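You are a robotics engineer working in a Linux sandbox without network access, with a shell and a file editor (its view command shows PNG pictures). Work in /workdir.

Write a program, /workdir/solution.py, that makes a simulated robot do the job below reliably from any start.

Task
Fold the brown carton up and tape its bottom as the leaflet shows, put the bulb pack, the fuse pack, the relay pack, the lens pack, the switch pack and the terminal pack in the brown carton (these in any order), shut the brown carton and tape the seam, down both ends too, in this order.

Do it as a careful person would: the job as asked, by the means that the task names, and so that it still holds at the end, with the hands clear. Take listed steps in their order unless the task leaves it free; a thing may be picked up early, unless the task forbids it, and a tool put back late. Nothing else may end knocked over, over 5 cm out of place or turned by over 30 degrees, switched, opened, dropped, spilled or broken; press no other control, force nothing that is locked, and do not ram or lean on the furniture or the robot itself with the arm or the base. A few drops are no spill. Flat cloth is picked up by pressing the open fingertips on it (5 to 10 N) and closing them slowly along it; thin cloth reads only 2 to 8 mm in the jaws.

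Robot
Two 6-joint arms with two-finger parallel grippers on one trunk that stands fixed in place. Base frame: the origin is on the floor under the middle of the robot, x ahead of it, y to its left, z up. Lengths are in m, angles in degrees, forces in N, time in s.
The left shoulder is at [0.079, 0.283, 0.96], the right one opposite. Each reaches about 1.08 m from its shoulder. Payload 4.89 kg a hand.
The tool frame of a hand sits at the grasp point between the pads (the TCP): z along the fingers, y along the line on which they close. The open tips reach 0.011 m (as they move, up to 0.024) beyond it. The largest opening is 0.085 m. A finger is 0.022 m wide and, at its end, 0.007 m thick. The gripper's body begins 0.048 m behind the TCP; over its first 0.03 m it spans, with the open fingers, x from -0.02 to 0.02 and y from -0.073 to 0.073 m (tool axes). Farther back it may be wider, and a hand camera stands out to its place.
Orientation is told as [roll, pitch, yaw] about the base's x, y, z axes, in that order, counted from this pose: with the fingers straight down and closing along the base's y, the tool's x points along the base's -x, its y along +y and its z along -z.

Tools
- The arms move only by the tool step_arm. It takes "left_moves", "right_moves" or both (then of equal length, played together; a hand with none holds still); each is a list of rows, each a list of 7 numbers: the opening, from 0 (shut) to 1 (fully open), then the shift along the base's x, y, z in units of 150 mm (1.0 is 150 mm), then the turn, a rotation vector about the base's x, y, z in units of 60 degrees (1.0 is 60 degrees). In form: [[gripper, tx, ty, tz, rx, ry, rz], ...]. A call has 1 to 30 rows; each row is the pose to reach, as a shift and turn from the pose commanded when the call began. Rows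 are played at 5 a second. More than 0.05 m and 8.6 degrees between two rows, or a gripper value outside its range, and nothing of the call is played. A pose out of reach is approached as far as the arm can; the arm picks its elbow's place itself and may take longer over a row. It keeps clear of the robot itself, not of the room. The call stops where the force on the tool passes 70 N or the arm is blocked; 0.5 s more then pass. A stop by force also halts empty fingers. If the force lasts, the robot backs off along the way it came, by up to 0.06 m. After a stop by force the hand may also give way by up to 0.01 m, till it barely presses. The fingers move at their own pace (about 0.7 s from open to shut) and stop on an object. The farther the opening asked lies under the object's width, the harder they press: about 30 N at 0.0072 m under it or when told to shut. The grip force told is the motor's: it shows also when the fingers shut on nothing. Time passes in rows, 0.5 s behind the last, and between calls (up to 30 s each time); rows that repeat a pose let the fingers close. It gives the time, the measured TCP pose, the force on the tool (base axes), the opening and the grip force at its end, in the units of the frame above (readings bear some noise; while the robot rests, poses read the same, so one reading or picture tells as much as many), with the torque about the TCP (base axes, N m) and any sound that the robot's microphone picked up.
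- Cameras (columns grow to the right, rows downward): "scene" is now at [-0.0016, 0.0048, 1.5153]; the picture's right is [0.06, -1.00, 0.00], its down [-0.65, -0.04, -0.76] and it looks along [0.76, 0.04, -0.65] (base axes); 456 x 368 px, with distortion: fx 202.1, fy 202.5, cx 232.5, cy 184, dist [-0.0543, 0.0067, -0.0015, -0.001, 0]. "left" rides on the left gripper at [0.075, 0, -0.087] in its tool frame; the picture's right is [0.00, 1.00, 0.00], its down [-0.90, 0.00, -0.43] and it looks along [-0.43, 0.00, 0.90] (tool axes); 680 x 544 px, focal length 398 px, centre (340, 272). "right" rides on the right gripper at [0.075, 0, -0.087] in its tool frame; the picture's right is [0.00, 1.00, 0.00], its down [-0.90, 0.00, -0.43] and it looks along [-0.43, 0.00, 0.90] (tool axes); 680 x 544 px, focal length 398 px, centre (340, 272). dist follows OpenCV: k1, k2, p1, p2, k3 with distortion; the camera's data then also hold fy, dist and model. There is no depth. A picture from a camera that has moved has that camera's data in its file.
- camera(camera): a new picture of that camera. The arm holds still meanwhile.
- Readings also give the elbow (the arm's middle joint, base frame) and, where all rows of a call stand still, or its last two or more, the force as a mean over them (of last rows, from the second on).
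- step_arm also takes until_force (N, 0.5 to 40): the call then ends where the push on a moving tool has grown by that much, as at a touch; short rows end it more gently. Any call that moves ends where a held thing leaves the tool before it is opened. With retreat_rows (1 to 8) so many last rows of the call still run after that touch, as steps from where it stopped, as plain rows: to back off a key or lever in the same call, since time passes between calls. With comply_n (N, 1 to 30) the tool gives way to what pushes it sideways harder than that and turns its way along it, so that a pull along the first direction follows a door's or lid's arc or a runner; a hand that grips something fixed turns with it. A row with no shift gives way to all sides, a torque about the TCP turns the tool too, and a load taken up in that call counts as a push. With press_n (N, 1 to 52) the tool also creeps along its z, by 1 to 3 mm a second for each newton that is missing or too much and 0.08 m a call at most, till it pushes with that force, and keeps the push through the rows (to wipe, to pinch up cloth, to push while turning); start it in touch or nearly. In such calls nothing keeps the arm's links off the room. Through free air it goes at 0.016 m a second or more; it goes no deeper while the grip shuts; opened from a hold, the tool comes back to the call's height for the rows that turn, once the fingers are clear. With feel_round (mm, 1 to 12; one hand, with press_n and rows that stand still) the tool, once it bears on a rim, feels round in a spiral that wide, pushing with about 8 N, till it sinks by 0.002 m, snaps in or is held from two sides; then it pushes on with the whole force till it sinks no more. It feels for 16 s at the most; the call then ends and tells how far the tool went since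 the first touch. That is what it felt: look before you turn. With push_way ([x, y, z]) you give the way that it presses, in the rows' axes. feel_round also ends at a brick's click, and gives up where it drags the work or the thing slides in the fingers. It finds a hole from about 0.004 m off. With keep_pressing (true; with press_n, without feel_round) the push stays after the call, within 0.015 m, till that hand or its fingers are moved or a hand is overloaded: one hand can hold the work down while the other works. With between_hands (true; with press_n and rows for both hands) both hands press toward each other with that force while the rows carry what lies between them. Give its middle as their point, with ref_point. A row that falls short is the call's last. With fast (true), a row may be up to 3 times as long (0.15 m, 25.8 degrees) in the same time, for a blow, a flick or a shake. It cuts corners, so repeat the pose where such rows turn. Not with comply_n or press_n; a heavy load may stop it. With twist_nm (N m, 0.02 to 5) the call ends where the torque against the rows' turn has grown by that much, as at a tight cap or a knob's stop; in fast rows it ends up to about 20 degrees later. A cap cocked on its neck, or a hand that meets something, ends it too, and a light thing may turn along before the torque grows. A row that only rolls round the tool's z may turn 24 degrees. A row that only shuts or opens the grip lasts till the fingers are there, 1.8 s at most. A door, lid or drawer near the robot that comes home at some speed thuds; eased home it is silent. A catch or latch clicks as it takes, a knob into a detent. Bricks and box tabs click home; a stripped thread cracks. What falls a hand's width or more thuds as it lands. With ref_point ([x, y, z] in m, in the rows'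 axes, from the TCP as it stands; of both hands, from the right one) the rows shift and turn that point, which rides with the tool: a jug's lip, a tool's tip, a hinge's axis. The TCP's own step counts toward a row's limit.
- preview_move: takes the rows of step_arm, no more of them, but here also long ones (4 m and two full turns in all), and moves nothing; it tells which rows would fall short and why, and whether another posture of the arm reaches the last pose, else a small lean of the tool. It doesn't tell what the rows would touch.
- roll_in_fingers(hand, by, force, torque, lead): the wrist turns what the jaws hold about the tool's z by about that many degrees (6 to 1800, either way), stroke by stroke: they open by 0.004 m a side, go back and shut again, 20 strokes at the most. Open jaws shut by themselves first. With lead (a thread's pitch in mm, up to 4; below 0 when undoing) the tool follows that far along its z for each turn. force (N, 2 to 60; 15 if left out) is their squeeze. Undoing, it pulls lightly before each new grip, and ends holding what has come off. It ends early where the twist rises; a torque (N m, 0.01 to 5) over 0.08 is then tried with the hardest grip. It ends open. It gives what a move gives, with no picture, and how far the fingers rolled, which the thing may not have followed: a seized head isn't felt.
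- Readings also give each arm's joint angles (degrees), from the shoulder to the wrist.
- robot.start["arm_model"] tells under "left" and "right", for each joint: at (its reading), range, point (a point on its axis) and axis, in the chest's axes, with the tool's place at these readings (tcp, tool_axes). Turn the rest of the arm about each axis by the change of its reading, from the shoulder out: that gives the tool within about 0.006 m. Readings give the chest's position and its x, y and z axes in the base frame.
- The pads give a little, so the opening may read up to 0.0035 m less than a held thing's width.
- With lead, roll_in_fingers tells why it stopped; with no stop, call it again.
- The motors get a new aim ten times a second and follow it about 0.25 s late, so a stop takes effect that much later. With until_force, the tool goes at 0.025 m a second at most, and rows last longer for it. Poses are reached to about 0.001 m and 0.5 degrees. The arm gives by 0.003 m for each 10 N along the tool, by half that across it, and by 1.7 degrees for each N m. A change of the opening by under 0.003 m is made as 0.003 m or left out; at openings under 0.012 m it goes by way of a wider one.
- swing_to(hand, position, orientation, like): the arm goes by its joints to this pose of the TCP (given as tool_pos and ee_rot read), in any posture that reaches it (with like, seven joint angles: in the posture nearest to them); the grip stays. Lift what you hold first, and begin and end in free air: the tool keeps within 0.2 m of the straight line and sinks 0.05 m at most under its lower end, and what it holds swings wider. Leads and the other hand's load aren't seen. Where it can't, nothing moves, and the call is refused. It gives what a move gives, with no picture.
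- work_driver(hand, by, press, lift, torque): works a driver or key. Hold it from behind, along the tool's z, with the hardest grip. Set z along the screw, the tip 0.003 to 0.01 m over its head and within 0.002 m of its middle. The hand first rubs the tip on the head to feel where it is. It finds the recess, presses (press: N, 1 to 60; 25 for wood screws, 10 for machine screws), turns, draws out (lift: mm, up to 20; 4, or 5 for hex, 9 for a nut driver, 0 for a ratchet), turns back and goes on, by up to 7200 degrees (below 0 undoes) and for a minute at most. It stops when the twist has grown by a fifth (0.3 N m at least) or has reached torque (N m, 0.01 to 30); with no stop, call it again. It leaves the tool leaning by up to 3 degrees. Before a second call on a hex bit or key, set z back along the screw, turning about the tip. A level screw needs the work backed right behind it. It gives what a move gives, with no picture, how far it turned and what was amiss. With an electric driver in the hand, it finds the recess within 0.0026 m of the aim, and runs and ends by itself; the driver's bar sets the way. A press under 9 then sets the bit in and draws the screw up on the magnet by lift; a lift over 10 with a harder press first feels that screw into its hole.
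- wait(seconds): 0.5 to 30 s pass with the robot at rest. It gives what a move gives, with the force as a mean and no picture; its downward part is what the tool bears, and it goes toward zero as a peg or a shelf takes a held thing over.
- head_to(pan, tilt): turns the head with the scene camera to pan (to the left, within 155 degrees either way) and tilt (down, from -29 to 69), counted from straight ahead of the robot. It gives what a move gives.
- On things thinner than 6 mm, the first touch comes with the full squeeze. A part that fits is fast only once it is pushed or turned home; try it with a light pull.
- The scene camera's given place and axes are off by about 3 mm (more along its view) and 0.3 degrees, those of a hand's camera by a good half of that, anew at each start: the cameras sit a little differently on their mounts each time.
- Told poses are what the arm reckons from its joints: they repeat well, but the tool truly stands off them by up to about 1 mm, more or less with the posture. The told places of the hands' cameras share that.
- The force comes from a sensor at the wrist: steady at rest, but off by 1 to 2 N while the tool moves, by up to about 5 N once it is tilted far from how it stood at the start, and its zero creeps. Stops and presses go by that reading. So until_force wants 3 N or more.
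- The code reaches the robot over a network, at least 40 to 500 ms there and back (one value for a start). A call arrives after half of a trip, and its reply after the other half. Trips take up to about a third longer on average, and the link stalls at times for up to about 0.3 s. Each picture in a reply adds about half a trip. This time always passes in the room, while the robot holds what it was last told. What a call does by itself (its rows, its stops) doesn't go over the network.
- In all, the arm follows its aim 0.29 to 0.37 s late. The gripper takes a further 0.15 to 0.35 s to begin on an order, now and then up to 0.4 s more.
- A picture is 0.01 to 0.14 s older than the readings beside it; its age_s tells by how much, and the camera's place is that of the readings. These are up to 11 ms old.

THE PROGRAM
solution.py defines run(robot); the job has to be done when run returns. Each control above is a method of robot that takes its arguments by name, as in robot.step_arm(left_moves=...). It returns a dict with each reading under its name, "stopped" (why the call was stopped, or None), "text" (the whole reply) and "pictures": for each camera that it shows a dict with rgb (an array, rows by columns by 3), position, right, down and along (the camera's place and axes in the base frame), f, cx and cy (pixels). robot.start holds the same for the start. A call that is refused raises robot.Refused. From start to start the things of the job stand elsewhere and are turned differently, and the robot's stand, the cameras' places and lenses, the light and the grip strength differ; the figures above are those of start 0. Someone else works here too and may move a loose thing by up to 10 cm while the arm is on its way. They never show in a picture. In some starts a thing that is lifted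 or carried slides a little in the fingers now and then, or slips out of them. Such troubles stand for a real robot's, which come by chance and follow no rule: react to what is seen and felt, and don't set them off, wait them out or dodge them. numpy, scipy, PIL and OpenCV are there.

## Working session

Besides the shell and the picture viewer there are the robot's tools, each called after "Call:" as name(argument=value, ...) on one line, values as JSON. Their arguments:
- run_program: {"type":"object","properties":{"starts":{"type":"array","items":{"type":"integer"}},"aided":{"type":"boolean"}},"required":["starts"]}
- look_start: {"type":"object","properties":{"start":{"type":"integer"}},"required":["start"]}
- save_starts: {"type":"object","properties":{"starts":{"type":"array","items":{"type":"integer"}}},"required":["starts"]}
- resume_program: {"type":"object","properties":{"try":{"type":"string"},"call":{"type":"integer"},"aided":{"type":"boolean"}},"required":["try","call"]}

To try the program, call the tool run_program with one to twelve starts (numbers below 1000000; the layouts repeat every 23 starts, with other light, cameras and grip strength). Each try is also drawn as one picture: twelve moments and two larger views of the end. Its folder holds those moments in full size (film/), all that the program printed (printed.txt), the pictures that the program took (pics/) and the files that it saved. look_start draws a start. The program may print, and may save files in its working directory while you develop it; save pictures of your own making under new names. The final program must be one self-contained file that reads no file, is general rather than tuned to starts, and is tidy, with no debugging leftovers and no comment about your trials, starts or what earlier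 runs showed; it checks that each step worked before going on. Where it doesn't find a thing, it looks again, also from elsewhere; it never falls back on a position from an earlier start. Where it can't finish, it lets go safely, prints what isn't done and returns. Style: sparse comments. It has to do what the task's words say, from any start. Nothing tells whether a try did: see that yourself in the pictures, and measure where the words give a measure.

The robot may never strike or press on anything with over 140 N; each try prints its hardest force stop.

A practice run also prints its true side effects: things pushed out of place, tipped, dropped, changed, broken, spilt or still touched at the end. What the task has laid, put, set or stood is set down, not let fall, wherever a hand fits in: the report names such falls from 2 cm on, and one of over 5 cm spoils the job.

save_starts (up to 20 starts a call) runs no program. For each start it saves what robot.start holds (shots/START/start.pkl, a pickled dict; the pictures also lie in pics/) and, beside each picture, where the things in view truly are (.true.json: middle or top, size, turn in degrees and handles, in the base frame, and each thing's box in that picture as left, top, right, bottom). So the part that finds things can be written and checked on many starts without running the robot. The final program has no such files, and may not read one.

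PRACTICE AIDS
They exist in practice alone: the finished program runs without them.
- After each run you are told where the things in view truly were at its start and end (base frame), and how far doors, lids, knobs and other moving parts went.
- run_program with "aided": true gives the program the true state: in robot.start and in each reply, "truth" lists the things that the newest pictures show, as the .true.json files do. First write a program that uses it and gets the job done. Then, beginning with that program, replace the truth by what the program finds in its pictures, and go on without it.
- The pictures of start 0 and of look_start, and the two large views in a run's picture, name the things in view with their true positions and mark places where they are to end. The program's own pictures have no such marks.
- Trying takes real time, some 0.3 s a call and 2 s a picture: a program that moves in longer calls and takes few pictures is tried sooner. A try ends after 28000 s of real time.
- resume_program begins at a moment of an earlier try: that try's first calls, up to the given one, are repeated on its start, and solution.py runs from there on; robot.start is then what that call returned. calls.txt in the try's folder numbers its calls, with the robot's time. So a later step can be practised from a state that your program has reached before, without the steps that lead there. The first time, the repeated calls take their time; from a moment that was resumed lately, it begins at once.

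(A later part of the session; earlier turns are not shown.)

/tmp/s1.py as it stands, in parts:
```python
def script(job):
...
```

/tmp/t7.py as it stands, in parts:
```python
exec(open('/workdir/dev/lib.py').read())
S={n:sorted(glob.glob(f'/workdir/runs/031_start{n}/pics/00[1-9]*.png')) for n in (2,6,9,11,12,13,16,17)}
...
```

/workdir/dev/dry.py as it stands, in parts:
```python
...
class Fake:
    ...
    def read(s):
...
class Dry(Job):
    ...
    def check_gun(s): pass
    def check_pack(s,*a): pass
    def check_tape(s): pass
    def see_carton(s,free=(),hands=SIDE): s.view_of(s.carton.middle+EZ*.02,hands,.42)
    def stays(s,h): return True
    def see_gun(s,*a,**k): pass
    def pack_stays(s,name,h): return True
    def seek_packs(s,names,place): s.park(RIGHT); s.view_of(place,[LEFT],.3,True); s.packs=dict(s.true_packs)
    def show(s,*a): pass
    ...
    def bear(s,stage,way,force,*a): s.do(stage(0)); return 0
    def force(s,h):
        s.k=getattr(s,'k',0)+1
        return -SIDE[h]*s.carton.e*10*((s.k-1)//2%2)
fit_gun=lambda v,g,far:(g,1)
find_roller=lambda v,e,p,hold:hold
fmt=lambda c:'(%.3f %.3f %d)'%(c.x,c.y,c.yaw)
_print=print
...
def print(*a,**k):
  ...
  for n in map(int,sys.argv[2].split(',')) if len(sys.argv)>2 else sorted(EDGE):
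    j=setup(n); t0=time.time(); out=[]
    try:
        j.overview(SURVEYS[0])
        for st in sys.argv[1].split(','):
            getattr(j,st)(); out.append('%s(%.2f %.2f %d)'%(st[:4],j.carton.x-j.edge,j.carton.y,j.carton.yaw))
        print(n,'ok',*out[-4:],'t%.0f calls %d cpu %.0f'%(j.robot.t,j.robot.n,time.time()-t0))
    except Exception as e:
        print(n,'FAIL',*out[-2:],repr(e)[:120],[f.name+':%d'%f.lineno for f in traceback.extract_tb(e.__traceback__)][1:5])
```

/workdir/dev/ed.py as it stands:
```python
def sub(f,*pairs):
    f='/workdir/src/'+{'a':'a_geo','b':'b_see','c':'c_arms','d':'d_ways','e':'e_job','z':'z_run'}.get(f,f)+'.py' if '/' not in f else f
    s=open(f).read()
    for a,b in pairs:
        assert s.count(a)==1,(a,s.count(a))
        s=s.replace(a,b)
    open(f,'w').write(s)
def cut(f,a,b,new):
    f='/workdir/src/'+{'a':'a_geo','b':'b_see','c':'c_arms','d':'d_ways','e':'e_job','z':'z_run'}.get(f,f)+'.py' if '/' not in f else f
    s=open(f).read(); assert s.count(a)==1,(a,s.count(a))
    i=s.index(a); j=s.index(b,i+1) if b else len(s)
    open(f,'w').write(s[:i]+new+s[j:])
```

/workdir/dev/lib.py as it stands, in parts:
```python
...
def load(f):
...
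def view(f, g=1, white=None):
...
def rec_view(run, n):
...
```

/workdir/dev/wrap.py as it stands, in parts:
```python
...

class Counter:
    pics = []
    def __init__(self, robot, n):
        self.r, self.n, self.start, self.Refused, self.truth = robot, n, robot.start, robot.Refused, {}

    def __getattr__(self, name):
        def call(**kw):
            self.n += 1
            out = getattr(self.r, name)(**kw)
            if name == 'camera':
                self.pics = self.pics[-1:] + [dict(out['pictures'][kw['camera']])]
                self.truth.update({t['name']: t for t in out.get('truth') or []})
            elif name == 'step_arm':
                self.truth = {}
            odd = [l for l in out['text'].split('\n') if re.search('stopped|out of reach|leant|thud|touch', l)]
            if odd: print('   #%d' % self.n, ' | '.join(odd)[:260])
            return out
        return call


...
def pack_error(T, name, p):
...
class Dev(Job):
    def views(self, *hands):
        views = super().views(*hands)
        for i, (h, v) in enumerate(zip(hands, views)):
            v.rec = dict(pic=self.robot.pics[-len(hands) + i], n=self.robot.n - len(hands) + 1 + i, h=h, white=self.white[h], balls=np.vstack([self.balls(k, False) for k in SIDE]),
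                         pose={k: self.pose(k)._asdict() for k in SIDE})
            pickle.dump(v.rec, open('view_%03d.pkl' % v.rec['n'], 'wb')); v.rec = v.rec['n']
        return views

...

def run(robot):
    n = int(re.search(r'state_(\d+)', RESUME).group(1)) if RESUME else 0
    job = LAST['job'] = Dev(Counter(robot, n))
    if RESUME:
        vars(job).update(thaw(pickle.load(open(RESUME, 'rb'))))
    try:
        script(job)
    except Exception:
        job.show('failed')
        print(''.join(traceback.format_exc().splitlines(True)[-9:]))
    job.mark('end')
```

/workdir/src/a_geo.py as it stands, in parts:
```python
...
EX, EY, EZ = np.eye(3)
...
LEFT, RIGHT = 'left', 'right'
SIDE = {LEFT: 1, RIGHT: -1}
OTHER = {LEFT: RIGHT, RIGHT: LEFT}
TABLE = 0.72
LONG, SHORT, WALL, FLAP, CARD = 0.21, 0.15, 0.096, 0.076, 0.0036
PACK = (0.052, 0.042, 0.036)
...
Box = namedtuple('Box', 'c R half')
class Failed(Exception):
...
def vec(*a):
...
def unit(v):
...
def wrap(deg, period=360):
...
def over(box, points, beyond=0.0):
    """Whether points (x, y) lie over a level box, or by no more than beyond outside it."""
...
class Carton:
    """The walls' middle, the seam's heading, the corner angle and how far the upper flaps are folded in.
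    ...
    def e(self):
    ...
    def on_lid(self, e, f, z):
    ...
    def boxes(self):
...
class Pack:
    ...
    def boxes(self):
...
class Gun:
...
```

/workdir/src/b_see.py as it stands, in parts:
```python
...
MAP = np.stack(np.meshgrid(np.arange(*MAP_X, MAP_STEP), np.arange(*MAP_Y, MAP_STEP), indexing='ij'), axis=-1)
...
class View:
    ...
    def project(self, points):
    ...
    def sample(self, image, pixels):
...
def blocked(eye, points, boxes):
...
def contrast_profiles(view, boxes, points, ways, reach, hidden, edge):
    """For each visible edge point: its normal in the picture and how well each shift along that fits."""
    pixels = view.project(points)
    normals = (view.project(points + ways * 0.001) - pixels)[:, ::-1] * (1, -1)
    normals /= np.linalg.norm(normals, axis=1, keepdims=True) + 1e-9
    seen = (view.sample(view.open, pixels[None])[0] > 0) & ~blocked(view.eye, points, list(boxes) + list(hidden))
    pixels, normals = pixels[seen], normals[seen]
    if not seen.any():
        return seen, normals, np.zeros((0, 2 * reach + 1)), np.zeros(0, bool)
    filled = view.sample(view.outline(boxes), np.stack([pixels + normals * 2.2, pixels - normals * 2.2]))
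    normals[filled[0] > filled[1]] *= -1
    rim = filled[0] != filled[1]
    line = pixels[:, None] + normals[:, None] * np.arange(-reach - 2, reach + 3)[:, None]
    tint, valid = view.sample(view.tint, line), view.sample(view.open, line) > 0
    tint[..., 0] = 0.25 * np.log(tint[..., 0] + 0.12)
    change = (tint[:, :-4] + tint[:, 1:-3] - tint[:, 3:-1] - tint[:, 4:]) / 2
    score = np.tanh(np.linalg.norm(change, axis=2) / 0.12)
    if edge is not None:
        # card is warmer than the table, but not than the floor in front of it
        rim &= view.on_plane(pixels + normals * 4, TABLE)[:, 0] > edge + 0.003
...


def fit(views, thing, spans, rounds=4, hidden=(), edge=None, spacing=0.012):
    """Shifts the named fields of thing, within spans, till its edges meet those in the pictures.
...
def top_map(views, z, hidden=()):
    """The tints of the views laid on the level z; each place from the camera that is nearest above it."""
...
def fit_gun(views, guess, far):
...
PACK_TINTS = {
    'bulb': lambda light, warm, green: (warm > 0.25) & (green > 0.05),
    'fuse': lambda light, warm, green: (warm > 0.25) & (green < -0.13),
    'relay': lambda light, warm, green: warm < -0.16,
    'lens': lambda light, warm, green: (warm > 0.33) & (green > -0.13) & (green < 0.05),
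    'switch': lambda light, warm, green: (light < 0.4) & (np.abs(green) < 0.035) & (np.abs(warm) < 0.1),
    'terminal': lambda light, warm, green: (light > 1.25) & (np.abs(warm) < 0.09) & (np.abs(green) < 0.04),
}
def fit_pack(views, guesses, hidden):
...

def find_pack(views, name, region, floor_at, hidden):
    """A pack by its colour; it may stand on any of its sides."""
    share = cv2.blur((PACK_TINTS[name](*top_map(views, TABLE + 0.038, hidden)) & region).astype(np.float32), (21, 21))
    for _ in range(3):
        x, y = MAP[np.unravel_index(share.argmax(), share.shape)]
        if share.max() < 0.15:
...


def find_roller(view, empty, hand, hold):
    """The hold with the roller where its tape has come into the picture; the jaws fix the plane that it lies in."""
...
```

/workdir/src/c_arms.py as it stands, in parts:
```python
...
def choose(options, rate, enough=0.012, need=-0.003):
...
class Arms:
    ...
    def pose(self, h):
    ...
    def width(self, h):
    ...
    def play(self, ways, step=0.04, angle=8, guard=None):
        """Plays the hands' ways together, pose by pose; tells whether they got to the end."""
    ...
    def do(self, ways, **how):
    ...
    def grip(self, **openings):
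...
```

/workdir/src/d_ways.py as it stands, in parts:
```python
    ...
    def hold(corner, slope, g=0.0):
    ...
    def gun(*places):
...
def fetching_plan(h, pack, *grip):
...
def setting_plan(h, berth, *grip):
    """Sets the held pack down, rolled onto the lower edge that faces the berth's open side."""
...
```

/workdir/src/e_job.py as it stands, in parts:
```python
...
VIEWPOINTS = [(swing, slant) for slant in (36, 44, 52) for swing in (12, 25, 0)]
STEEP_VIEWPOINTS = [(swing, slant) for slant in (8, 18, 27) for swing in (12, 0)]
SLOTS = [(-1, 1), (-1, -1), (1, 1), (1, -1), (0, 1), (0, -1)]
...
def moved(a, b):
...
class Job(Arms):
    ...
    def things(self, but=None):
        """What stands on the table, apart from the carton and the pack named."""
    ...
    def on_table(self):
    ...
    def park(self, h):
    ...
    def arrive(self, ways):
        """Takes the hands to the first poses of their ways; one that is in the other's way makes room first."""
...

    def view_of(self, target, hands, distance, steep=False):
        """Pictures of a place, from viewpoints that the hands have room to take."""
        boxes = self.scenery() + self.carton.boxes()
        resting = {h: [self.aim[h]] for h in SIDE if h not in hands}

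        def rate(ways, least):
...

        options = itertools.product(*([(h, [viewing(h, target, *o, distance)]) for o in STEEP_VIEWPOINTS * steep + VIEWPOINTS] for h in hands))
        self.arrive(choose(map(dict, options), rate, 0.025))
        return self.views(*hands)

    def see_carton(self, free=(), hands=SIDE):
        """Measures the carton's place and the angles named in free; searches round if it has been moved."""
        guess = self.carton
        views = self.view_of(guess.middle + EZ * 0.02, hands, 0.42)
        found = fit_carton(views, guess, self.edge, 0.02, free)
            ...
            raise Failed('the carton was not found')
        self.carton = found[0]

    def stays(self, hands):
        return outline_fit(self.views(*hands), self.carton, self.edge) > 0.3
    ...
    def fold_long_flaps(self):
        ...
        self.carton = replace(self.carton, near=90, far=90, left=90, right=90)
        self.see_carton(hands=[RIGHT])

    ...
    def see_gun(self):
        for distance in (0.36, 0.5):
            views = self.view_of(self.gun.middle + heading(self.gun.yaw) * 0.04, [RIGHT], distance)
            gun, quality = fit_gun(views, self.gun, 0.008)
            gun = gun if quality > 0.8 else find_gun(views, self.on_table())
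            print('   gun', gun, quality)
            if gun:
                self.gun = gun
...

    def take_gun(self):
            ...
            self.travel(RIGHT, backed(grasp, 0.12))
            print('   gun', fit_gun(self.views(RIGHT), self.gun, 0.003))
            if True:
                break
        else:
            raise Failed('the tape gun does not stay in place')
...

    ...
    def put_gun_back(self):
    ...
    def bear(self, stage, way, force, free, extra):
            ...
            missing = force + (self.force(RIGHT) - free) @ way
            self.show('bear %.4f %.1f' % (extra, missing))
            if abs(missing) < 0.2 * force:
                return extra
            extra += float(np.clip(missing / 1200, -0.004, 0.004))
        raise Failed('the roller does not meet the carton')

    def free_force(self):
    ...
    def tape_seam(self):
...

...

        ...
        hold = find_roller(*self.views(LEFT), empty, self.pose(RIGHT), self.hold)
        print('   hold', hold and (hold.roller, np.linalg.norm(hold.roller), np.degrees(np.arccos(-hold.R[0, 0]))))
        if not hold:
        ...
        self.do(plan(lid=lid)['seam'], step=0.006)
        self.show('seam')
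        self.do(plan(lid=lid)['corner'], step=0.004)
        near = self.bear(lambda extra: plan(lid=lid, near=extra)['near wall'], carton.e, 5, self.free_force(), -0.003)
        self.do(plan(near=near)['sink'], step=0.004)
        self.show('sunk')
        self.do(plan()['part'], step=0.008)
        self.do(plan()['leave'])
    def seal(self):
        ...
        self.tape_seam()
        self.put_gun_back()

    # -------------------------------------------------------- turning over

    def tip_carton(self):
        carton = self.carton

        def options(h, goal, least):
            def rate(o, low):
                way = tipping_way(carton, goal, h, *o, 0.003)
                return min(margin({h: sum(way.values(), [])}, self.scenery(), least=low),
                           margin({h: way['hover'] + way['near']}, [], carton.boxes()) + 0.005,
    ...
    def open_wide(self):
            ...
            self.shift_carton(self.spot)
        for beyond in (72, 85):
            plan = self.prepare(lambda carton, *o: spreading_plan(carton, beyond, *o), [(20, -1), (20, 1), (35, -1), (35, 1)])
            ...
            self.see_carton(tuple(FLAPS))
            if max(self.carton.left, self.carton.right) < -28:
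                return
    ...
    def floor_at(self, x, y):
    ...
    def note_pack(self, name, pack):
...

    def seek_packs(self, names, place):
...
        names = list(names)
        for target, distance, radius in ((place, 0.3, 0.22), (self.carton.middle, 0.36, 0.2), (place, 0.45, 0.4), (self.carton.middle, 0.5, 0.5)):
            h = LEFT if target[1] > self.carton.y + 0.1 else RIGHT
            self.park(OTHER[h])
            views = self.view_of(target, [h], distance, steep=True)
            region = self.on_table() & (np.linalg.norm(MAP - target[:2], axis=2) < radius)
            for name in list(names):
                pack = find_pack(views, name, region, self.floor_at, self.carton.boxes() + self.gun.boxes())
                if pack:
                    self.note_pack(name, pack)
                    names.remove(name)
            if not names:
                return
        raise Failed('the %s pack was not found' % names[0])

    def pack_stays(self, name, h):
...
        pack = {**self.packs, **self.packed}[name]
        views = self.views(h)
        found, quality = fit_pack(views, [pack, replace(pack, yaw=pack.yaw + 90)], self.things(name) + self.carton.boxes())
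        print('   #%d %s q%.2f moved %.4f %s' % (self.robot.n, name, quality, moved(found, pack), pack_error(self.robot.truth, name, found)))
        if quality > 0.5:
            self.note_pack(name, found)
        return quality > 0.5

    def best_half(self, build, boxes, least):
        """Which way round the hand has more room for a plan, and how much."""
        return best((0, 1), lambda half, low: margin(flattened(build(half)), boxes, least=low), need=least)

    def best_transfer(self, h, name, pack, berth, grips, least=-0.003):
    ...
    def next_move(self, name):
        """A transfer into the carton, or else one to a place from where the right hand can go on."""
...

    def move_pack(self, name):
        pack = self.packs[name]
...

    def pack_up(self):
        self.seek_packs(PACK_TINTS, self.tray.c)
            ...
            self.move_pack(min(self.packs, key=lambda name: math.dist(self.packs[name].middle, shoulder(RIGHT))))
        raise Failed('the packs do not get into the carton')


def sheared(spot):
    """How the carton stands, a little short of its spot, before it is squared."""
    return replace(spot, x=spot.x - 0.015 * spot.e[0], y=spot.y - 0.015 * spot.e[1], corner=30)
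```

View /tmp/m.png

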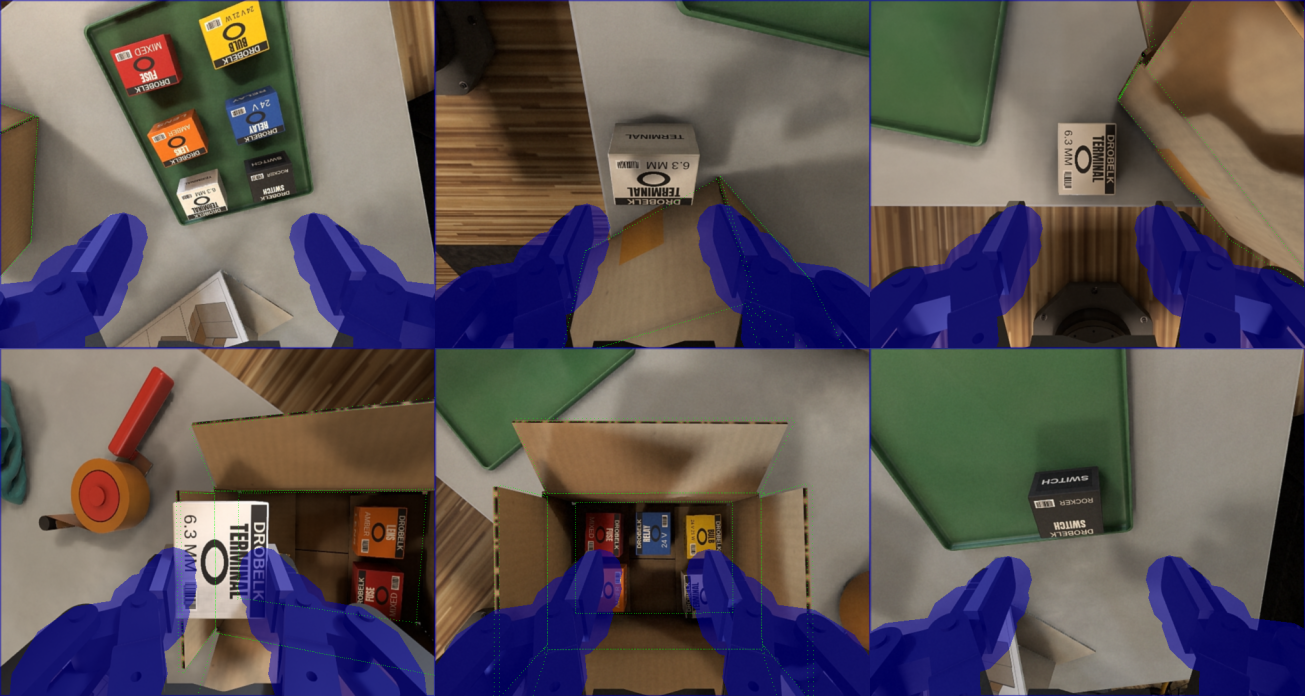

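```bash
cd /workdir; python3 - <<'EOF'
exec(open('/workdir/dev/ed.py').read())
sub('/workdir/dev/wrap.py',("pose={k: self.pose(k)._asdict() for k in SIDE})","pose={k: self.pose(k)._asdict() for k in SIDE}, truth=self.robot.truth)"))
sub('b',("""    score = np.tanh(np.linalg.norm(change, axis=2) / 0.12)
    if edge is not None:
""","""    if edge is None:
        # an outline has a plain ground outside it, unlike print
        sharp = np.linalg.norm(change * (1, 1, 2), axis=2)
        beyond = np.pad(sharp, ((0, 0), (0, 9)))
        clutter = np.max([beyond[:, k:k + sharp.shape[1]] for k in (5, 7, 9)], axis=0)
        score = np.where(rim[:, None], np.tanh(sharp / 0.06) * (1 - 0.7 * np.tanh(clutter / (sharp + 0.05))), 0.3 * np.tanh(sharp / 0.06))
    else:
        score = np.tanh(np.linalg.norm(change, axis=2) / 0.12)
"""))
EOF
cat > /tmp/t8.py <<'EOF'
exec(open('/workdir/dev/lib.py').read())
S=pickle.load(open('/workdir/runs/038_start0/state_394.pkl','rb')); c=Carton(**S['carton'][2]); tray=Box(**S['tray'][2]); gun=Gun(**S['gun'][2])
T0=dict(bulb=(.807,.234,-99,.724),fuse=(.79,.15,-104,.724),relay=(.885,.219,-100,.724),lens=(.869,.135,-97,.724),switch=(.964,.204,-103,.724),terminal=(.947,.12,-101,.724))
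cases=[(269,'fuse',0),(287,'lens',0),(320,'bulb',0),(338,'terminal',0),(374,'relay',0),(392,'switch',0),(350,'terminal',(.723,.0204,0,.72)),(355,'terminal',(.723,.0204,0,.72)),(298,'lens',(.723,.0204,0,.72)),
(282,'fuse',(.771,-.068,38,.727)),(333,'bulb',(.846,-.163,41,.727)),(368,'terminal',(.79,-.206,42,.727)),(387,'relay',(.81,-.113,40,.724))]
rng=np.random.default_rng(1)
for n,k,t in cases:
    t=t or T0[k]; P=Pack(*t[:3],t[3]); v=rec_view('038_start0',n); o=[]
    for i in range(4):
        g=replace(P,x=P.x+rng.uniform(-.008,.008),y=P.y+rng.uniform(-.008,.008),yaw=P.yaw+rng.uniform(-10,10))
        f,q=fit_pack([v],[g,replace(g,yaw=g.yaw+90)],c.boxes())
        o.append('%.0f,%.0f,%.0f q%.2f'%((f.x-P.x)*1e3,(f.y-P.y)*1e3,wrap(f.yaw-P.yaw,180),q))
    g=replace(P,x=P.x+.035,y=P.y-.03); 
    print(n,k,*o,'| off q%.2f'%fit_pack([v],[g,replace(g,yaw=g.yaw+90)],c.boxes())[1],sep='  ')
top=(MAP[...,0]>.68)&(MAP[...,0]<1.12)&(MAP[...,1]<.335)
v=rec_view('038_start0',254)
for k,t in T0.items():
    f=find_pack([v],k,top&(np.linalg.norm(MAP-tray.c[:2],axis=2)<.22),lambda x,y:.724,c.boxes())
    print(k,f and ('%.0f,%.0f,%.0f'%((f.x-t[0])*1e3,(f.y-t[1])*1e3,wrap(f.yaw-t[2],180)),f.size,round(fit_pack([v],[f],c.boxes())[1],2)))
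EOF
python3 /tmp/t8.py; python3 /tmp/t7.py
```

```text
269  fuse  -0,-1,0 q0.91  -0,-1,0 q0.91  -0,-1,-0 q0.91  -1,-1,-0 q0.91  | off q0.57
287  lens  2,-1,0 q0.91  2,-1,0 q0.91  2,-1,1 q0.91  2,-1,1 q0.91  | off q0.61
320  bulb  1,2,-0 q0.90  1,2,1 q0.90  1,2,-0 q0.90  1,2,1 q0.90  | off q0.63
338  terminal  3,-1,0 q0.91  3,-1,0 q0.91  3,-1,0 q0.91  3,-1,0 q0.91  | off q0.42
374  relay  1,2,-0 q0.89  1,2,0 q0.89  1,2,-0 q0.90  1,2,1 q0.89  | off q0.57
392  switch  2,-1,-0 q0.89  2,-1,0 q0.89  2,-1,1 q0.89  2,-1,-0 q0.89  | off q0.44
350  terminal  0,1,-0 q0.71  -0,1,-0 q0.71  0,1,-0 q0.71  -0,1,-0 q0.70  | off q0.56
355  terminal  2,2,-1 q0.83  2,2,0 q0.83  -7,2,0 q0.64  2,2,-0 q0.84  | off q0.68
298  lens  -1,1,0 q0.89  -1,0,0 q0.89  -1,0,0 q0.89  -1,1,-0 q0.89  | off q0.66
282  fuse  1,-1,2 q0.85  0,-1,2 q0.85  0,-1,2 q0.86  0,-1,2 q0.86  | off q0.47
333  bulb  -0,5,-4 q0.86  -0,5,-4 q0.85  -0,5,-4 q0.86  -1,5,-5 q0.85  | off q0.67
368  terminal  -1,-0,-0 q0.85  -1,-1,-0 q0.86  -10,-8,-0 q0.68  -1,-0,-1 q0.86  | off q0.67
387  relay  -2,-0,-1 q0.81  -2,-0,-0 q0.81  -2,-0,-0 q0.81  -2,-0,0 q0.82  | off q0.73
bulb ('2,-2,-0', (0.052, 0.042, 0.036), 0.85)
fuse ('2,-2,0', (0.052, 0.042, 0.036), 0.91)
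relay ('2,-2,1', (0.052, 0.042, 0.036), 0.92)
lens ('2,-1,-2', (0.052, 0.042, 0.036), 0.9)
switch ('1,-1,-0', (0.052, 0.042, 0.036), 0.83)
terminal None
2 0.676 [0.861  0.0085] [  0.854  -0.344 -89.942] [ 0.791 -0.671 11.715  0.88 ]
6 0.676 [0.8794 0.0062] [  0.841  -0.377 -97.254] [ 0.784 -0.677 17.622  0.884]
9 0.676 [0.9127 0.1671] [  0.841  -0.224 -90.89 ] [ 0.823 -0.517 11.361  0.888]
11 0.584 [0.7088 0.103 ] [  0.732  -0.287 -78.365] [ 0.683 -0.575  7.889  0.906]
12 0.584 [0.7994 0.0672] [  0.717  -0.331 -85.477] [ 0.711 -0.675 18.381  0.898]
13 0.630 [0.8266 0.23  ] [  0.82   -0.134 -44.519] [ 0.738 -0.517 17.577  0.887]
16 0.678 [0.8774 0.0384] [  0.859  -0.307 -97.511] [ 0.795 -0.682 19.727  0.891]
17 0.676 [0.8897 0.0631] [  0.855  -0.292 -90.015] [ 0.792 -0.621 11.092  0.891]
a 0.676 [0.8801 0.1777] [  0.835  -0.168 -96.413] [ 0.789 -0.439 -0.449  0.915]
b 0.678 [0.8803 0.1772] [  0.836  -0.168 -96.981] [ 0.795 -0.439  1.147  0.87 ]
```

```bash
cd /workdir; python3 - <<'EOF'
exec(open('/workdir/dev/ed.py').read())
cut('b',"    'switch': lambda",'def find_roller','''    'switch': lambda light, warm, green: (light < 0.45) & (np.abs(green) < 0.035) & (np.abs(warm) < 0.11),
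    'terminal': lambda light, warm, green: (light > 0.5) & (np.abs(green) < 0.04) & (np.abs(warm) < 0.13),
}


def bears_label(view, name, pack, hidden):
    """Whether the top face shows the pack's colour, with print on it."""
    box, = pack.boxes()
    points = box.c + np.array(list(itertools.product(*[np.linspace(-0.9, 0.9, 20)] * 2, [1]))) * box.half @ box.R.T
    pixels = view.project(points)[None]
    tint = view.sample(view.tint, pixels)[0][(view.sample(view.open, pixels)[0] > 0) & ~blocked(view.eye, points, hidden)]
    if len(tint) < 100:
        return False
    dark, bright = np.percentile(tint[:, 0], (4, 96))
    return PACK_TINTS[name](*tint.T).mean() > 0.33 and dark < 0.7 * bright


def fit_pack(view, name, guess, yaws, hidden):
    """The pack within about 0.015 m of the guess and how well it fits."""
    found = (None, 0.0)
    for (dx, dy), yaw in itertools.product(((0, 0), (0.01, 0), (-0.01, 0), (0, 0.01), (0, -0.01)), yaws):
        pack = replace(guess, x=guess.x + dx, y=guess.y + dy, yaw=guess.yaw + yaw)
        pack, _ = fit([view], pack, dict(x=0.009, y=0.009, yaw=20), 2, hidden, spacing=0.005)
        pack, quality = fit([view], pack, dict(x=0.003, y=0.003, yaw=5), 2, hidden, spacing=0.005)
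        if quality > found[1] and bears_label(view, name, pack, hidden):
            found = (pack, quality)
        if found[1] > 0.87:
            break
    return found


def find_pack(view, name, region, floor_at, hidden):
    """A pack by its colour and print; it may stand on any of its sides."""
    tint = top_map([view], TABLE + 0.04, hidden)
    printed = np.hypot(*np.gradient(np.log(tint[0] + 0.1))) > 0.12
    share = np.prod([np.minimum(cv2.blur((mask & region).astype(np.float32), (19, 19)), most)
                     for mask, most in ((PACK_TINTS[name](*tint), 0.7), (printed, 0.4))], axis=0)
    for _ in range(4):
        x, y = MAP[np.unravel_index(share.argmax(), share.shape)]
        if share.max() < 0.02:
            break
        found = (None, 0.66)
        for order, handicap in (((0, 1, 2), 0.0), ((0, 2, 1), 0.05), ((1, 2, 0), 0.05)):
            if found[1] < 0.82:
                guess = Pack(x, y, 0, floor_at(x, y), tuple(PACK[i] for i in order))
                pack, quality = fit_pack(view, name, guess, (0, 45, 90, 135), hidden)
                found = max(found, (pack, quality - handicap), key=lambda f: f[1])
        if found[0]:
            return found[0]
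        share[np.linalg.norm(MAP - (x, y), axis=2) < 0.03] = 0


''')
s=open('/tmp/t8.py').read().replace("fit_pack([v],[g,replace(g,yaw=g.yaw+90)],c.boxes())","fit_pack(v,k,g,(0,90),c.boxes())").replace("find_pack([v]","find_pack(v").replace("fit_pack([v],[f],c.boxes())","fit_pack(v,k,f,(0,),c.boxes())").replace("range(4)","range(3)")
s+='''
t0=time.time()
for n in (259,264,350,387,363):
    v=rec_view('038_start0',n); o=[]
    for k in T0:
        f=find_pack(v,k,top,lambda x,y:.7255 if over(c.inside,vec(x,y)) else .724,c.boxes()+gun.boxes())
        o.append(f and '%s(%.3f %.3f %d h%d)'%(k,f.x,f.y,f.yaw,f.size[2]*1e3))
    print(n,*o)
print(time.time()-t0)
'''
open('/tmp/t8.py','w').write(s)
EOF
python3 /tmp/t8.py
```

```text
269  fuse  -1,-1,0 q0.91  -1,-1,0 q0.91  -1,-1,-0 q0.91  | off q0.00
287  lens  2,-1,1 q0.91  2,-1,0 q0.91  2,-1,0 q0.91  | off q0.00
320  bulb  1,2,0 q0.90  1,2,0 q0.90  1,2,0 q0.90  | off q0.00
338  terminal  3,-1,1 q0.91  3,-1,-0 q0.91  3,-1,1 q0.91  | off q0.45
374  relay  1,2,0 q0.89  1,2,-0 q0.89  1,2,0 q0.89  | off q0.00
392  switch  2,-1,0 q0.89  2,-1,0 q0.89  2,-1,-0 q0.89  | off q0.00
350  terminal  -0,1,-0 q0.71  -0,1,-0 q0.72  -0,1,-0 q0.71  | off q0.63
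355  terminal  2,2,0 q0.83  2,2,0 q0.83  2,2,-0 q0.83  | off q0.66
298  lens  -1,0,0 q0.89  -1,1,0 q0.89  -1,1,0 q0.89  | off q0.00
282  fuse  0,-1,2 q0.86  0,-1,4 q0.87  0,-1,3 q0.86  | off q0.00
333  bulb  -0,5,-4 q0.86  -1,5,-5 q0.86  -0,5,-4 q0.86  | off q0.00
368  terminal  -1,-1,-0 q0.86  -1,-0,-0 q0.86  -1,-0,-0 q0.86  | off q0.00
387  relay  -2,-0,-1 q0.82  -2,-1,0 q0.82  -2,-0,-1 q0.82  | off q0.00
bulb ('2,-2,-1', (0.052, 0.042, 0.036), 0.85)
fuse ('3,-1,0', (0.052, 0.042, 0.036), 0.91)
relay ('2,-1,1', (0.052, 0.042, 0.036), 0.92)
lens ('2,-1,-6', (0.052, 0.042, 0.036), 0.9)
switch ('1,-1,0', (0.052, 0.042, 0.036), 0.84)
terminal ('-8,1,18', (0.042, 0.036, 0.052), 0.75)
259 bulb(0.806 0.230 70 h36) fuse(0.787 0.149 79 h36) None None switch(0.968 0.164 76 h36) terminal(0.938 0.112 -4 h52)
264 bulb(0.809 0.233 80 h36) fuse(0.793 0.148 75 h36) relay(0.886 0.218 81 h36) lens(0.872 0.134 76 h36) switch(0.963 0.203 76 h42) terminal(0.948 0.119 69 h36)
350 None None None None None None
387 bulb(0.845 -0.163 40 h36) fuse(0.779 -0.045 96 h36) relay(0.809 -0.113 40 h36) lens(0.748 -0.100 24 h36) switch(0.788 -0.198 58 h36) None
363 None fuse(0.764 -0.075 35 h36) None lens(0.704 -0.132 50 h36) switch(0.829 -0.199 72 h36) terminal(0.825 -0.202 55 h36)
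48.98080849647522
```

```bash
cd /workdir; sed -i 's/change \* (1, 1, 2)/change * (2, 1, 2)/' src/b_see.py; sed -i 's/if found\[1\] < 0.82:/if found[1] < 0.72:/' src/b_see.py; python3 /tmp/t8.py | cut -c1-170 | tail -18; python3 /tmp/t7.py | cut -d']' -f3
```

```text
355  terminal  2,2,0 q0.87  2,2,-0 q0.87  2,2,0 q0.87  | off q0.71
298  lens  -1,0,0 q0.88  -1,0,-0 q0.88  -1,1,0 q0.89  | off q0.00
282  fuse  0,-1,2 q0.84  0,-1,2 q0.84  0,-1,2 q0.84  | off q0.00
333  bulb  -0,5,-4 q0.85  -1,5,-4 q0.85  -1,5,-5 q0.86  | off q0.00
368  terminal  -1,-0,-0 q0.87  -0,-0,-1 q0.88  -1,-0,-0 q0.88  | off q0.00
387  relay  -2,-1,-1 q0.79  -2,-1,0 q0.78  -2,-1,-5 q0.78  | off q0.00
bulb ('2,-1,-2', (0.052, 0.042, 0.036), 0.87)
fuse ('3,-1,0', (0.052, 0.042, 0.036), 0.89)
relay ('1,-1,-1', (0.052, 0.042, 0.036), 0.9)
lens ('2,-1,-6', (0.052, 0.042, 0.036), 0.89)
switch ('1,-1,0', (0.052, 0.042, 0.036), 0.81)
terminal ('-30,4,2', (0.052, 0.042, 0.036), 0.72)
259 bulb(0.806 0.230 70 h36) fuse(0.791 0.146 71 h36) None lens(0.768 -0.055 122 h36) switch(0.967 0.164 79 h36) terminal(0.938 0.112 -4 h52)
264 bulb(0.809 0.233 81 h36) fuse(0.793 0.148 75 h36) relay(0.887 0.218 76 h36) lens(0.871 0.134 76 h36) switch(0.972 0.200 70 h36) terminal(0.948 0.119 77 h36)
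350 None None None None None terminal(0.724 0.026 -4 h36)
387 bulb(0.845 -0.163 41 h36) fuse(0.769 -0.067 33 h36) relay(0.794 -0.124 30 h36) lens(0.719 -0.125 -30 h52) switch(0.786 -0.199 51 h42) None
363 None fuse(0.764 -0.075 35 h36) None lens(0.697 -0.129 104 h36) switch(0.830 -0.204 49 h36) terminal(0.825 -0.202 55 h36)
39.01526880264282
 [ 0.792 -0.67  12.021  0.855
 [ 0.784 -0.677 17.508  0.864
 [ 0.823 -0.517 11.031  0.86 
 [ 0.683 -0.575  7.889  0.892
 [ 0.712 -0.674 18.841  0.881
 [ 0.739 -0.517 17.697  0.864
 [ 0.795 -0.682 19.851  0.871
 [ 0.792 -0.621 11.265  0.87 
 [ 0.789 -0.439 -0.449  0.89 
 [ 0.795 -0.438  1.486  0.85 
```

```bash
cd /workdir; python3 - <<'EOF'
exec(open('/workdir/dev/ed.py').read())
sub('b',("change * (2, 1, 2)","change * (1.4, 1, 2)"))
cut('b',"    for _ in range(4):\n        x, y = MAP",'def find_roller','''    places = []
    while len(places) < 5 and share.max() > 0.02:
        places.append(MAP[np.unravel_index(share.argmax(), share.shape)])
        share[np.linalg.norm(MAP - places[-1], axis=2) < 0.02] = 0
    found = (None, 0.68)
    for order, handicap in (((0, 1, 2), 0.0), ((0, 2, 1), 0.06), ((1, 2, 0), 0.06)):
        for x, y in places:
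            if found[1] < 0.8:
                guess = Pack(x, y, 0, floor_at(x, y), tuple(PACK[i] for i in order))
                pack, quality = fit_pack(view, name, guess, (0, 45, 90, 135), hidden)
                found = max(found, (pack, quality - handicap), key=lambda f: f[1])
    return found[0]


''')
s=open('/tmp/t8.py').read()
s=s.replace("range(3)","range(1)").replace("(259,264,350,387,363)","(259,264,350)")
open('/tmp/t8.py','w').write(s)
EOF
python3 /tmp/t8.py | cut -c1-170
```

```text
269  fuse  -1,-1,0 q0.91  | off q0.00
287  lens  2,-1,1 q0.91  | off q0.00
320  bulb  1,2,1 q0.90  | off q0.00
338  terminal  3,-1,0 q0.91  | off q0.48
374  relay  1,2,0 q0.89  | off q0.00
392  switch  2,-1,0 q0.89  | off q0.00
350  terminal  0,1,0 q0.75  | off q0.66
355  terminal  2,2,-0 q0.86  | off q0.68
298  lens  -1,1,-0 q0.89  | off q0.00
282  fuse  0,-1,2 q0.85  | off q0.00
333  bulb  -0,5,-4 q0.86  | off q0.00
368  terminal  -1,-0,-1 q0.86  | off q0.00
387  relay  -2,-1,-1 q0.80  | off q0.00
bulb ('2,-2,-1', (0.052, 0.042, 0.036), 0.85)
fuse ('3,-1,0', (0.052, 0.042, 0.036), 0.9)
relay ('2,-1,1', (0.052, 0.042, 0.036), 0.91)
lens ('2,-1,-6', (0.052, 0.042, 0.036), 0.9)
switch ('1,-1,0', (0.052, 0.042, 0.036), 0.84)
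terminal ('2,-2,8', (0.052, 0.042, 0.036), 0.84)
259 bulb(0.806 0.230 70 h36) fuse(0.787 0.149 80 h36) None None switch(0.960 0.202 76 h36) terminal(0.946 0.118 75 h36)
264 bulb(0.809 0.233 81 h36) fuse(0.793 0.148 75 h36) relay(0.887 0.218 76 h36) lens(0.871 0.134 76 h36) switch(0.971 0.201 70 h36) terminal(0.948 0.118 65 h36)
350 None None None None None None
33.408682346343994
```

```bash
cd /workdir; python3 - <<'EOF'
exec(open('/workdir/dev/ed.py').read())
open('src/b_see.py','a').write('''

def tape_share(views, carton, k):
    """How much of the seam (k is 0) or of the top of an end wall (k is 1 or -1) is under tape."""
    if k:
        line, normal = [carton.on_lid(k * (LONG / 2 + CARD), 0, -z) for z in np.linspace(0.01, 0.032, 8)], k * carton.e
    else:
        line, normal = [carton.on_lid(s, 0, 0) for s in np.linspace(-0.095, 0.095, 20)], EZ
    points = np.array(line)[:, None] + vec(-0.052, -0.008, 0.008, 0.052)[:, None] * carton.f
    view = max(views, key=lambda view: unit(view.eye - line[4]) @ normal)
    warm = view.sample(view.tint, view.project(points))[..., 1]
    return float((warm[:, 1:3].min(axis=1) > warm[:, ::3].min(axis=1) + 0.06).mean())
''')
sub('e',("def view_of(self, target, hands, distance, steep=False):","def view_of(self, target, viewpoints, distance):"),
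("        resting = {h: [self.aim[h]] for h in SIDE if h not in hands}\n","        resting = {h: [self.aim[h]] for h in SIDE if h not in viewpoints}\n"),
("for o in STEEP_VIEWPOINTS * steep + VIEWPOINTS] for h in hands))","for o in viewpoints[h]] for h in viewpoints))"),
("""        self.arrive(choose(map(dict, options), rate, 0.025))
        return self.views(*hands)""","""        self.arrive(choose(map(dict, options), rate, 0.025))
        return self.views(*viewpoints)"""),
("def see_carton(self, free=(), hands=SIDE):","def see_carton(self, free=(), viewpoints=dict.fromkeys(SIDE, VIEWPOINTS)):"),
("self.view_of(guess.middle + EZ * 0.02, hands, 0.42)","self.view_of(guess.middle + EZ * 0.02, viewpoints, 0.42)"),
("        self.carton = found[0]\n","        self.carton = found[0]\n        return views\n"),
("self.see_carton(hands=[RIGHT])","self.see_carton(viewpoints={RIGHT: VIEWPOINTS})"),
("* 0.04, [RIGHT], distance)","* 0.04, {RIGHT: STEEP_VIEWPOINTS}, distance)"),
("for swing in (12, 0)]","for swing in (12, 0)] + VIEWPOINTS\nEND_VIEWPOINTS = [(swing, slant) for slant in (46, 38) for swing in (75, 65, 85)]"),
("""            print('   gun', gun, quality)
""","""            print('   gun', fmt(gun), quality)
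"""),
("""            print('   gun', fit_gun(self.views(RIGHT), self.gun, 0.003))
            if True:
                break
""","""            quality = fit_gun(self.views(RIGHT), self.gun, 0.003)[1]
            print('   gun', quality)
            if quality > 0.6:
                break
"""),
("            self.show('bear %.4f %.1f' % (extra, missing))\n",""),
("""            if abs(missing) < 0.2 * force:
""","""            if abs(missing) < 0.2 * force:
                print('   bear %.4f' % extra)
"""),
("        self.show('seam')\n",""),("        self.show('sunk')\n",""),
("print('   hold', hold and (hold.roller, np.linalg.norm(hold.roller), np.degrees(np.arccos(-hold.R[0, 0]))))","print('   hold', hold and '%.4f %.1f' % (np.linalg.norm(hold.roller), np.degrees(np.arccos(-hold.R[0, 0]))))"),
("""        self.put_gun_back()

    # ---""","""        self.put_gun_back()
        self.check_tape()

    def check_tape(self):
        views = self.see_carton(viewpoints={LEFT: VIEWPOINTS, RIGHT: END_VIEWPOINTS})
        shares = [tape_share(views, self.carton, k) for k in (-1, 0, 1)]
        print('   tape', shares)
        if min(shares) < 0.7:
            raise Failed('the tape does not lie along the seam and down both ends')

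    # ---"""),
("            if max(self.carton.left, self.carton.right) < -28:","            if max(self.carton.left, self.carton.right) < -26:"),
("for beyond in (72, 85):","for beyond in (82, 88):"))
cut('e','    def seek_packs(','    def best_half','''    def seek_packs(self, names, place):
        """Looks for packs round place, and then all over the work area."""
        names = list(names)
        for name in names:
            self.packed.pop(name, None)
        for target, distance, radius in ((place, 0.3, 0.22), (self.carton.middle, 0.36, 0.2), (place, 0.45, 0.4), (self.carton.middle, 0.5, 0.5)):
            h = LEFT if target[1] > self.carton.y + 0.1 else RIGHT
            self.park(OTHER[h])
            view, = self.view_of(target, {h: STEEP_VIEWPOINTS}, distance)
            region = self.on_table() & (np.linalg.norm(MAP - target[:2], axis=2) < radius)
            for name in list(names):
                known = [pack.boxes()[0] for other, pack in {**self.packs, **self.packed}.items() if other not in names]
                pack = find_pack(view, name, region, self.floor_at, self.carton.boxes() + self.gun.boxes() + known)
                print('   #%d seek %s' % (self.robot.n, name), pack and pack_error(self.robot.truth, name, pack))
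                if pack:
                    self.note_pack(name, pack)
                    names.remove(name)
            if not names:
                return
        raise Failed('the %s pack was not found' % names[0])

    def pack_stays(self, name, h):
        """Measures a pack anew from close by; tells whether it is about where it was thought to be."""
        pack = {**self.packs, **self.packed}[name]
        found, quality = fit_pack(*self.views(h), name, pack, (0, 90), self.things(name) + self.carton.boxes())
        print('   #%d %s q%.2f' % (self.robot.n, name, quality), found and pack_error(self.robot.truth, name, found))
        if quality > 0.7:
            self.note_pack(name, replace(found, yaw=pack.yaw + wrap(found.yaw - pack.yaw, 180)))
        return quality > 0.7

''')
cut('e','    def move_pack(','    def pack_up','''    def take_pack(self, name, h, *grip):
        """Tells whether the hand has lifted the pack."""
        pack = self.packs[name]
        self.park(OTHER[h])
        self.arrive(fetching_plan(h, pack, *grip)['hover'])
        if not self.pack_stays(name, h):
            self.seek_packs([name], pack.middle)
            return False
        if moved(pack, self.packs[name]) > 0.04:
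            return False
        pack = self.packs[name]
        plan = fetching_plan(h, pack, *grip)
        self.do(plan['hover'])
        if self.play(plan['reach'], step=0.02, guard=10):
            self.grip(**{h: plan['lift'][h][0].g})
            if self.holds_pack(h, pack.size[grip[0]]):
                self.play(plan['lift'], step=0.015)
                return True
            self.grip(**{h: plan['reach'][h][0].g})
        self.do(plan['hover'])
        return False

    def holds_pack(self, h, width):
        return -0.005 < self.width(h) - width < 0.004

    def set_pack(self, name, h, berth, *grip):
        """Sets the held pack down and looks where it has got to."""
        pack = self.packs.pop(name)
        self.load[h] = vec([0, 0, 0.02, 0.036])
        plan = setting_plan(h, berth, *grip)
        self.arrive(plan['hover'])
        if self.holds_pack(h, pack.size[grip[0]]):
            self.play(plan['sink'], step=0.02, guard=8)
            short = self.pose(h).p[2] - plan['sink'][h][-1].p[2]
            print('   short %.4f' % short)
            self.grip(**{h: plan['release'][h][0].g})
            self.do(plan['leave'], step=0.02)
        self.load[h] = None
        self.note_pack(name, berth.pack)
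        if not self.pack_stays(name, h):
            self.seek_packs([name], berth.pack.middle)

    def move_pack(self, name):
        berth, (h, grip, taken, put) = self.next_move(name)
        print('   ', name, h, grip, taken, put, fmt(berth.pack), berth.roll)
        if self.take_pack(name, h, *grip, taken):
            self.set_pack(name, h, berth, *grip, put)

''')
open('src/z_run.py','w').write('''

def run(robot):
    job = Job(robot)
    job.work()
''')
sub('e',("""        raise Failed('the packs do not get into the carton')
""","""        raise Failed('the packs do not get into the carton')

    # -------------------------------------------------------- the whole job

    def work(self):
        for step in (self.survey, self.stand_carton, self.square_carton, self.seal, self.turn_over, self.open_wide, self.pack_up, self.seal):
            step()
        self.park(RIGHT)
        self.park(LEFT)
"""))
sub('/workdir/dev/dry.py',("def see_carton(s,free=(),hands=SIDE): s.view_of(s.carton.middle+EZ*.02,hands,.42)","def see_carton(s,free=(),viewpoints=dict.fromkeys(SIDE,VIEWPOINTS)): s.view_of(s.carton.middle+EZ*.02,viewpoints,.42)"),
("s.view_of(place,[LEFT],.3,True)","s.view_of(place,{LEFT:STEEP_VIEWPOINTS},.3)"),("    def check_pack(s,*a): pass\n    def check_tape(s): pass\n","    def holds_pack(s,*a): return True\n"),
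("    def see_gun(s,*a,**k): pass\n",""),("fit_gun=lambda","tape_share=lambda *a:1\nfit_gun=lambda"))
open('/workdir/dev/trace.txt','w').write('stand_carton square_carton fold_short_flaps fold_long_flaps take_gun tape_seam put_gun_back tip_carton open_wide pack_up move_pack')
EOF
S=stand_carton,square_carton,seal,turn_over,open_wide,pack_up,seal; (python3 dev/dry.py $S 0,1,2,5,6,7,8,9,10 > /tmp/d1.txt 2>&1 &  python3 dev/dry.py $S 11,12,13,14,15,16,17,19 > /tmp/d2.txt 2>&1; wait); cat /tmp/d1.txt /tmp/d2.txt | cut -c1-250
```

```text
0 FAIL squa(0.10 -0.14 -48) seal(0.10 -0.14 -48) Failed('the hands do not meet the carton') ['turn_over:425', 'tip_carton:416']
1 FAIL squa(0.10 -0.18 -48) seal(0.10 -0.18 -48) Failed('the hands do not meet the carton') ['turn_over:425', 'tip_carton:416']
2 FAIL squa(0.08 -0.25 -42) seal(0.08 -0.25 -42) Failed('the hands do not meet the carton') ['turn_over:425', 'tip_carton:416']
5 FAIL squa(0.10 -0.18 -48) seal(0.10 -0.18 -48) Failed('the hands do not meet the carton') ['turn_over:425', 'tip_carton:416']
6 FAIL squa(0.08 -0.24 -48) seal(0.08 -0.24 -48) Failed('the hands do not meet the carton') ['turn_over:425', 'tip_carton:416']
7 FAIL squa(0.10 -0.14 -48) seal(0.10 -0.14 -48) Failed('the hands do not meet the carton') ['turn_over:425', 'tip_carton:416']
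8 FAIL squa(0.10 -0.16 -48) seal(0.10 -0.16 -48) Failed('the hands do not meet the carton') ['turn_over:425', 'tip_carton:416']
9 FAIL squa(0.10 -0.14 -48) seal(0.10 -0.14 -48) Failed('the hands do not meet the carton') ['turn_over:425', 'tip_carton:416']
10 FAIL squa(0.10 -0.14 -48) seal(0.10 -0.14 -48) Failed('the hands do not meet the carton') ['turn_over:425', 'tip_carton:416']
11 FAIL squa(0.10 -0.19 -48) seal(0.10 -0.19 -48) Failed('the hands do not meet the carton') ['turn_over:425', 'tip_carton:416']
12 FAIL squa(0.10 -0.14 -48) seal(0.10 -0.14 -48) Failed('the hands do not meet the carton') ['turn_over:425', 'tip_carton:416']
13 FAIL squa(0.10 -0.14 -48) seal(0.10 -0.14 -48) Failed('the hands do not meet the carton') ['turn_over:425', 'tip_carton:416']
14 FAIL squa(0.10 -0.14 -48) seal(0.10 -0.14 -48) Failed('the hands do not meet the carton') ['turn_over:425', 'tip_carton:416']
15 FAIL squa(0.10 -0.16 -48) seal(0.10 -0.16 -48) Failed('the hands do not meet the carton') ['turn_over:425', 'tip_carton:416']
16 FAIL squa(0.10 -0.21 -48) seal(0.10 -0.21 -48) Failed('the hands do not meet the carton') ['turn_over:425', 'tip_carton:416']
17 FAIL squa(0.10 -0.18 -48) seal(0.10 -0.18 -48) Failed('the hands do not meet the carton') ['turn_over:425', 'tip_carton:416']
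19 FAIL squa(0.10 -0.17 -48) seal(0.10 -0.17 -48) Failed('the hands do not meet the carton') ['turn_over:425', 'tip_carton:416']
```

```bash
cd /workdir; python3 - <<'EOF'
exec(open('/workdir/dev/ed.py').read())
sub('/workdir/dev/dry.py',("    def force(s,h):","    def free_force(s): return np.zeros(3)\n    def force(s,h):"))
sub('/workdir/dev/wrap.py',("class Counter:","""_print = print


def print(*a):
    with open('log.txt', 'a') as f:
        _print(*a, file=f)


class Counter:"""),
("""        script(job)
    except Exception:
        job.show('failed')
        print(''.join(traceback.format_exc().splitlines(True)[-9:]))
""","""        script(job)
        _print('OK')
    except Exception as e:
        job.show('failed')
        _print('FAILED #%d' % job.robot.n, repr(e)[:160], [f.name + ':%d' % f.lineno for f in traceback.extract_tb(e.__traceback__) if f.name != 'method'][2:])
"""))
EOF
S=stand_carton,square_carton,seal,turn_over,open_wide,pack_up,seal; (python3 dev/dry.py $S 0,1,2,5,6,7,8,9,10 > /tmp/d1.txt 2>&1 &  python3 dev/dry.py $S 11,12,13,14,15,16,17,19 > /tmp/d2.txt 2>&1; wait); cat /tmp/d1.txt /tmp/d2.txt | cut -c1-200; dev/build work
```

```text
0 ok turn(0.10 -0.14 -88) open(0.10 -0.14 -48) pack(0.10 -0.14 -48) seal(0.10 -0.14 -48) t864 calls 294 cpu 10
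1 ok turn(0.10 -0.16 -88) open(0.10 -0.20 -48) pack(0.10 -0.20 -48) seal(0.10 -0.20 -48) t742 calls 258 cpu 5
2 ok turn(0.10 -0.24 -80) open(0.10 -0.28 -48) pack(0.10 -0.28 -48) seal(0.10 -0.28 -48) t851 calls 289 cpu 7
5 ok turn(0.10 -0.18 -88) open(0.10 -0.20 -48) pack(0.10 -0.20 -48) seal(0.10 -0.20 -48) t740 calls 252 cpu 5
6 ok turn(0.10 -0.28 -88) open(0.10 -0.30 -48) pack(0.10 -0.30 -48) seal(0.10 -0.30 -48) t908 calls 308 cpu 8
7 ok turn(0.10 -0.14 -88) open(0.10 -0.14 -48) pack(0.10 -0.14 -48) seal(0.10 -0.14 -48) t820 calls 284 cpu 6
8 ok turn(0.10 -0.15 -96) open(0.10 -0.18 -48) pack(0.10 -0.18 -48) seal(0.10 -0.18 -48) t730 calls 256 cpu 5
9 ok turn(0.10 -0.14 -88) open(0.10 -0.14 -48) pack(0.10 -0.14 -48) seal(0.10 -0.14 -48) t917 calls 312 cpu 11
10 ok turn(0.10 -0.14 -88) open(0.10 -0.15 -48) pack(0.10 -0.15 -48) seal(0.10 -0.15 -48) t754 calls 259 cpu 5
11 ok turn(0.10 -0.19 -88) open(0.10 -0.21 -48) pack(0.10 -0.21 -48) seal(0.10 -0.21 -48) t758 calls 254 cpu 5
12 ok turn(0.10 -0.18 -88) open(0.10 -0.15 -48) pack(0.10 -0.15 -48) seal(0.10 -0.15 -48) t742 calls 256 cpu 5
13 ok turn(0.10 -0.14 -88) open(0.10 -0.14 -48) pack(0.10 -0.14 -48) seal(0.10 -0.14 -48) t727 calls 253 cpu 4
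14 ok turn(0.10 -0.14 -88) open(0.10 -0.15 -48) pack(0.10 -0.15 -48) seal(0.10 -0.15 -48) t761 calls 265 cpu 6
15 ok turn(0.10 -0.14 -88) open(0.10 -0.18 -48) pack(0.10 -0.18 -48) seal(0.10 -0.18 -48) t737 calls 250 cpu 4
16 ok turn(0.10 -0.20 -88) open(0.10 -0.23 -48) pack(0.10 -0.23 -48) seal(0.10 -0.23 -48) t858 calls 287 cpu 7
17 ok turn(0.10 -0.22 -88) open(0.10 -0.21 -48) pack(0.10 -0.21 -48) seal(0.10 -0.21 -48) t884 calls 297 cpu 10
19 ok turn(0.10 -0.17 -88) open(0.10 -0.19 -48) pack(0.10 -0.19 -48) seal(0.10 -0.19 -48) t783 calls 269 cpu 5
1931 lines
```

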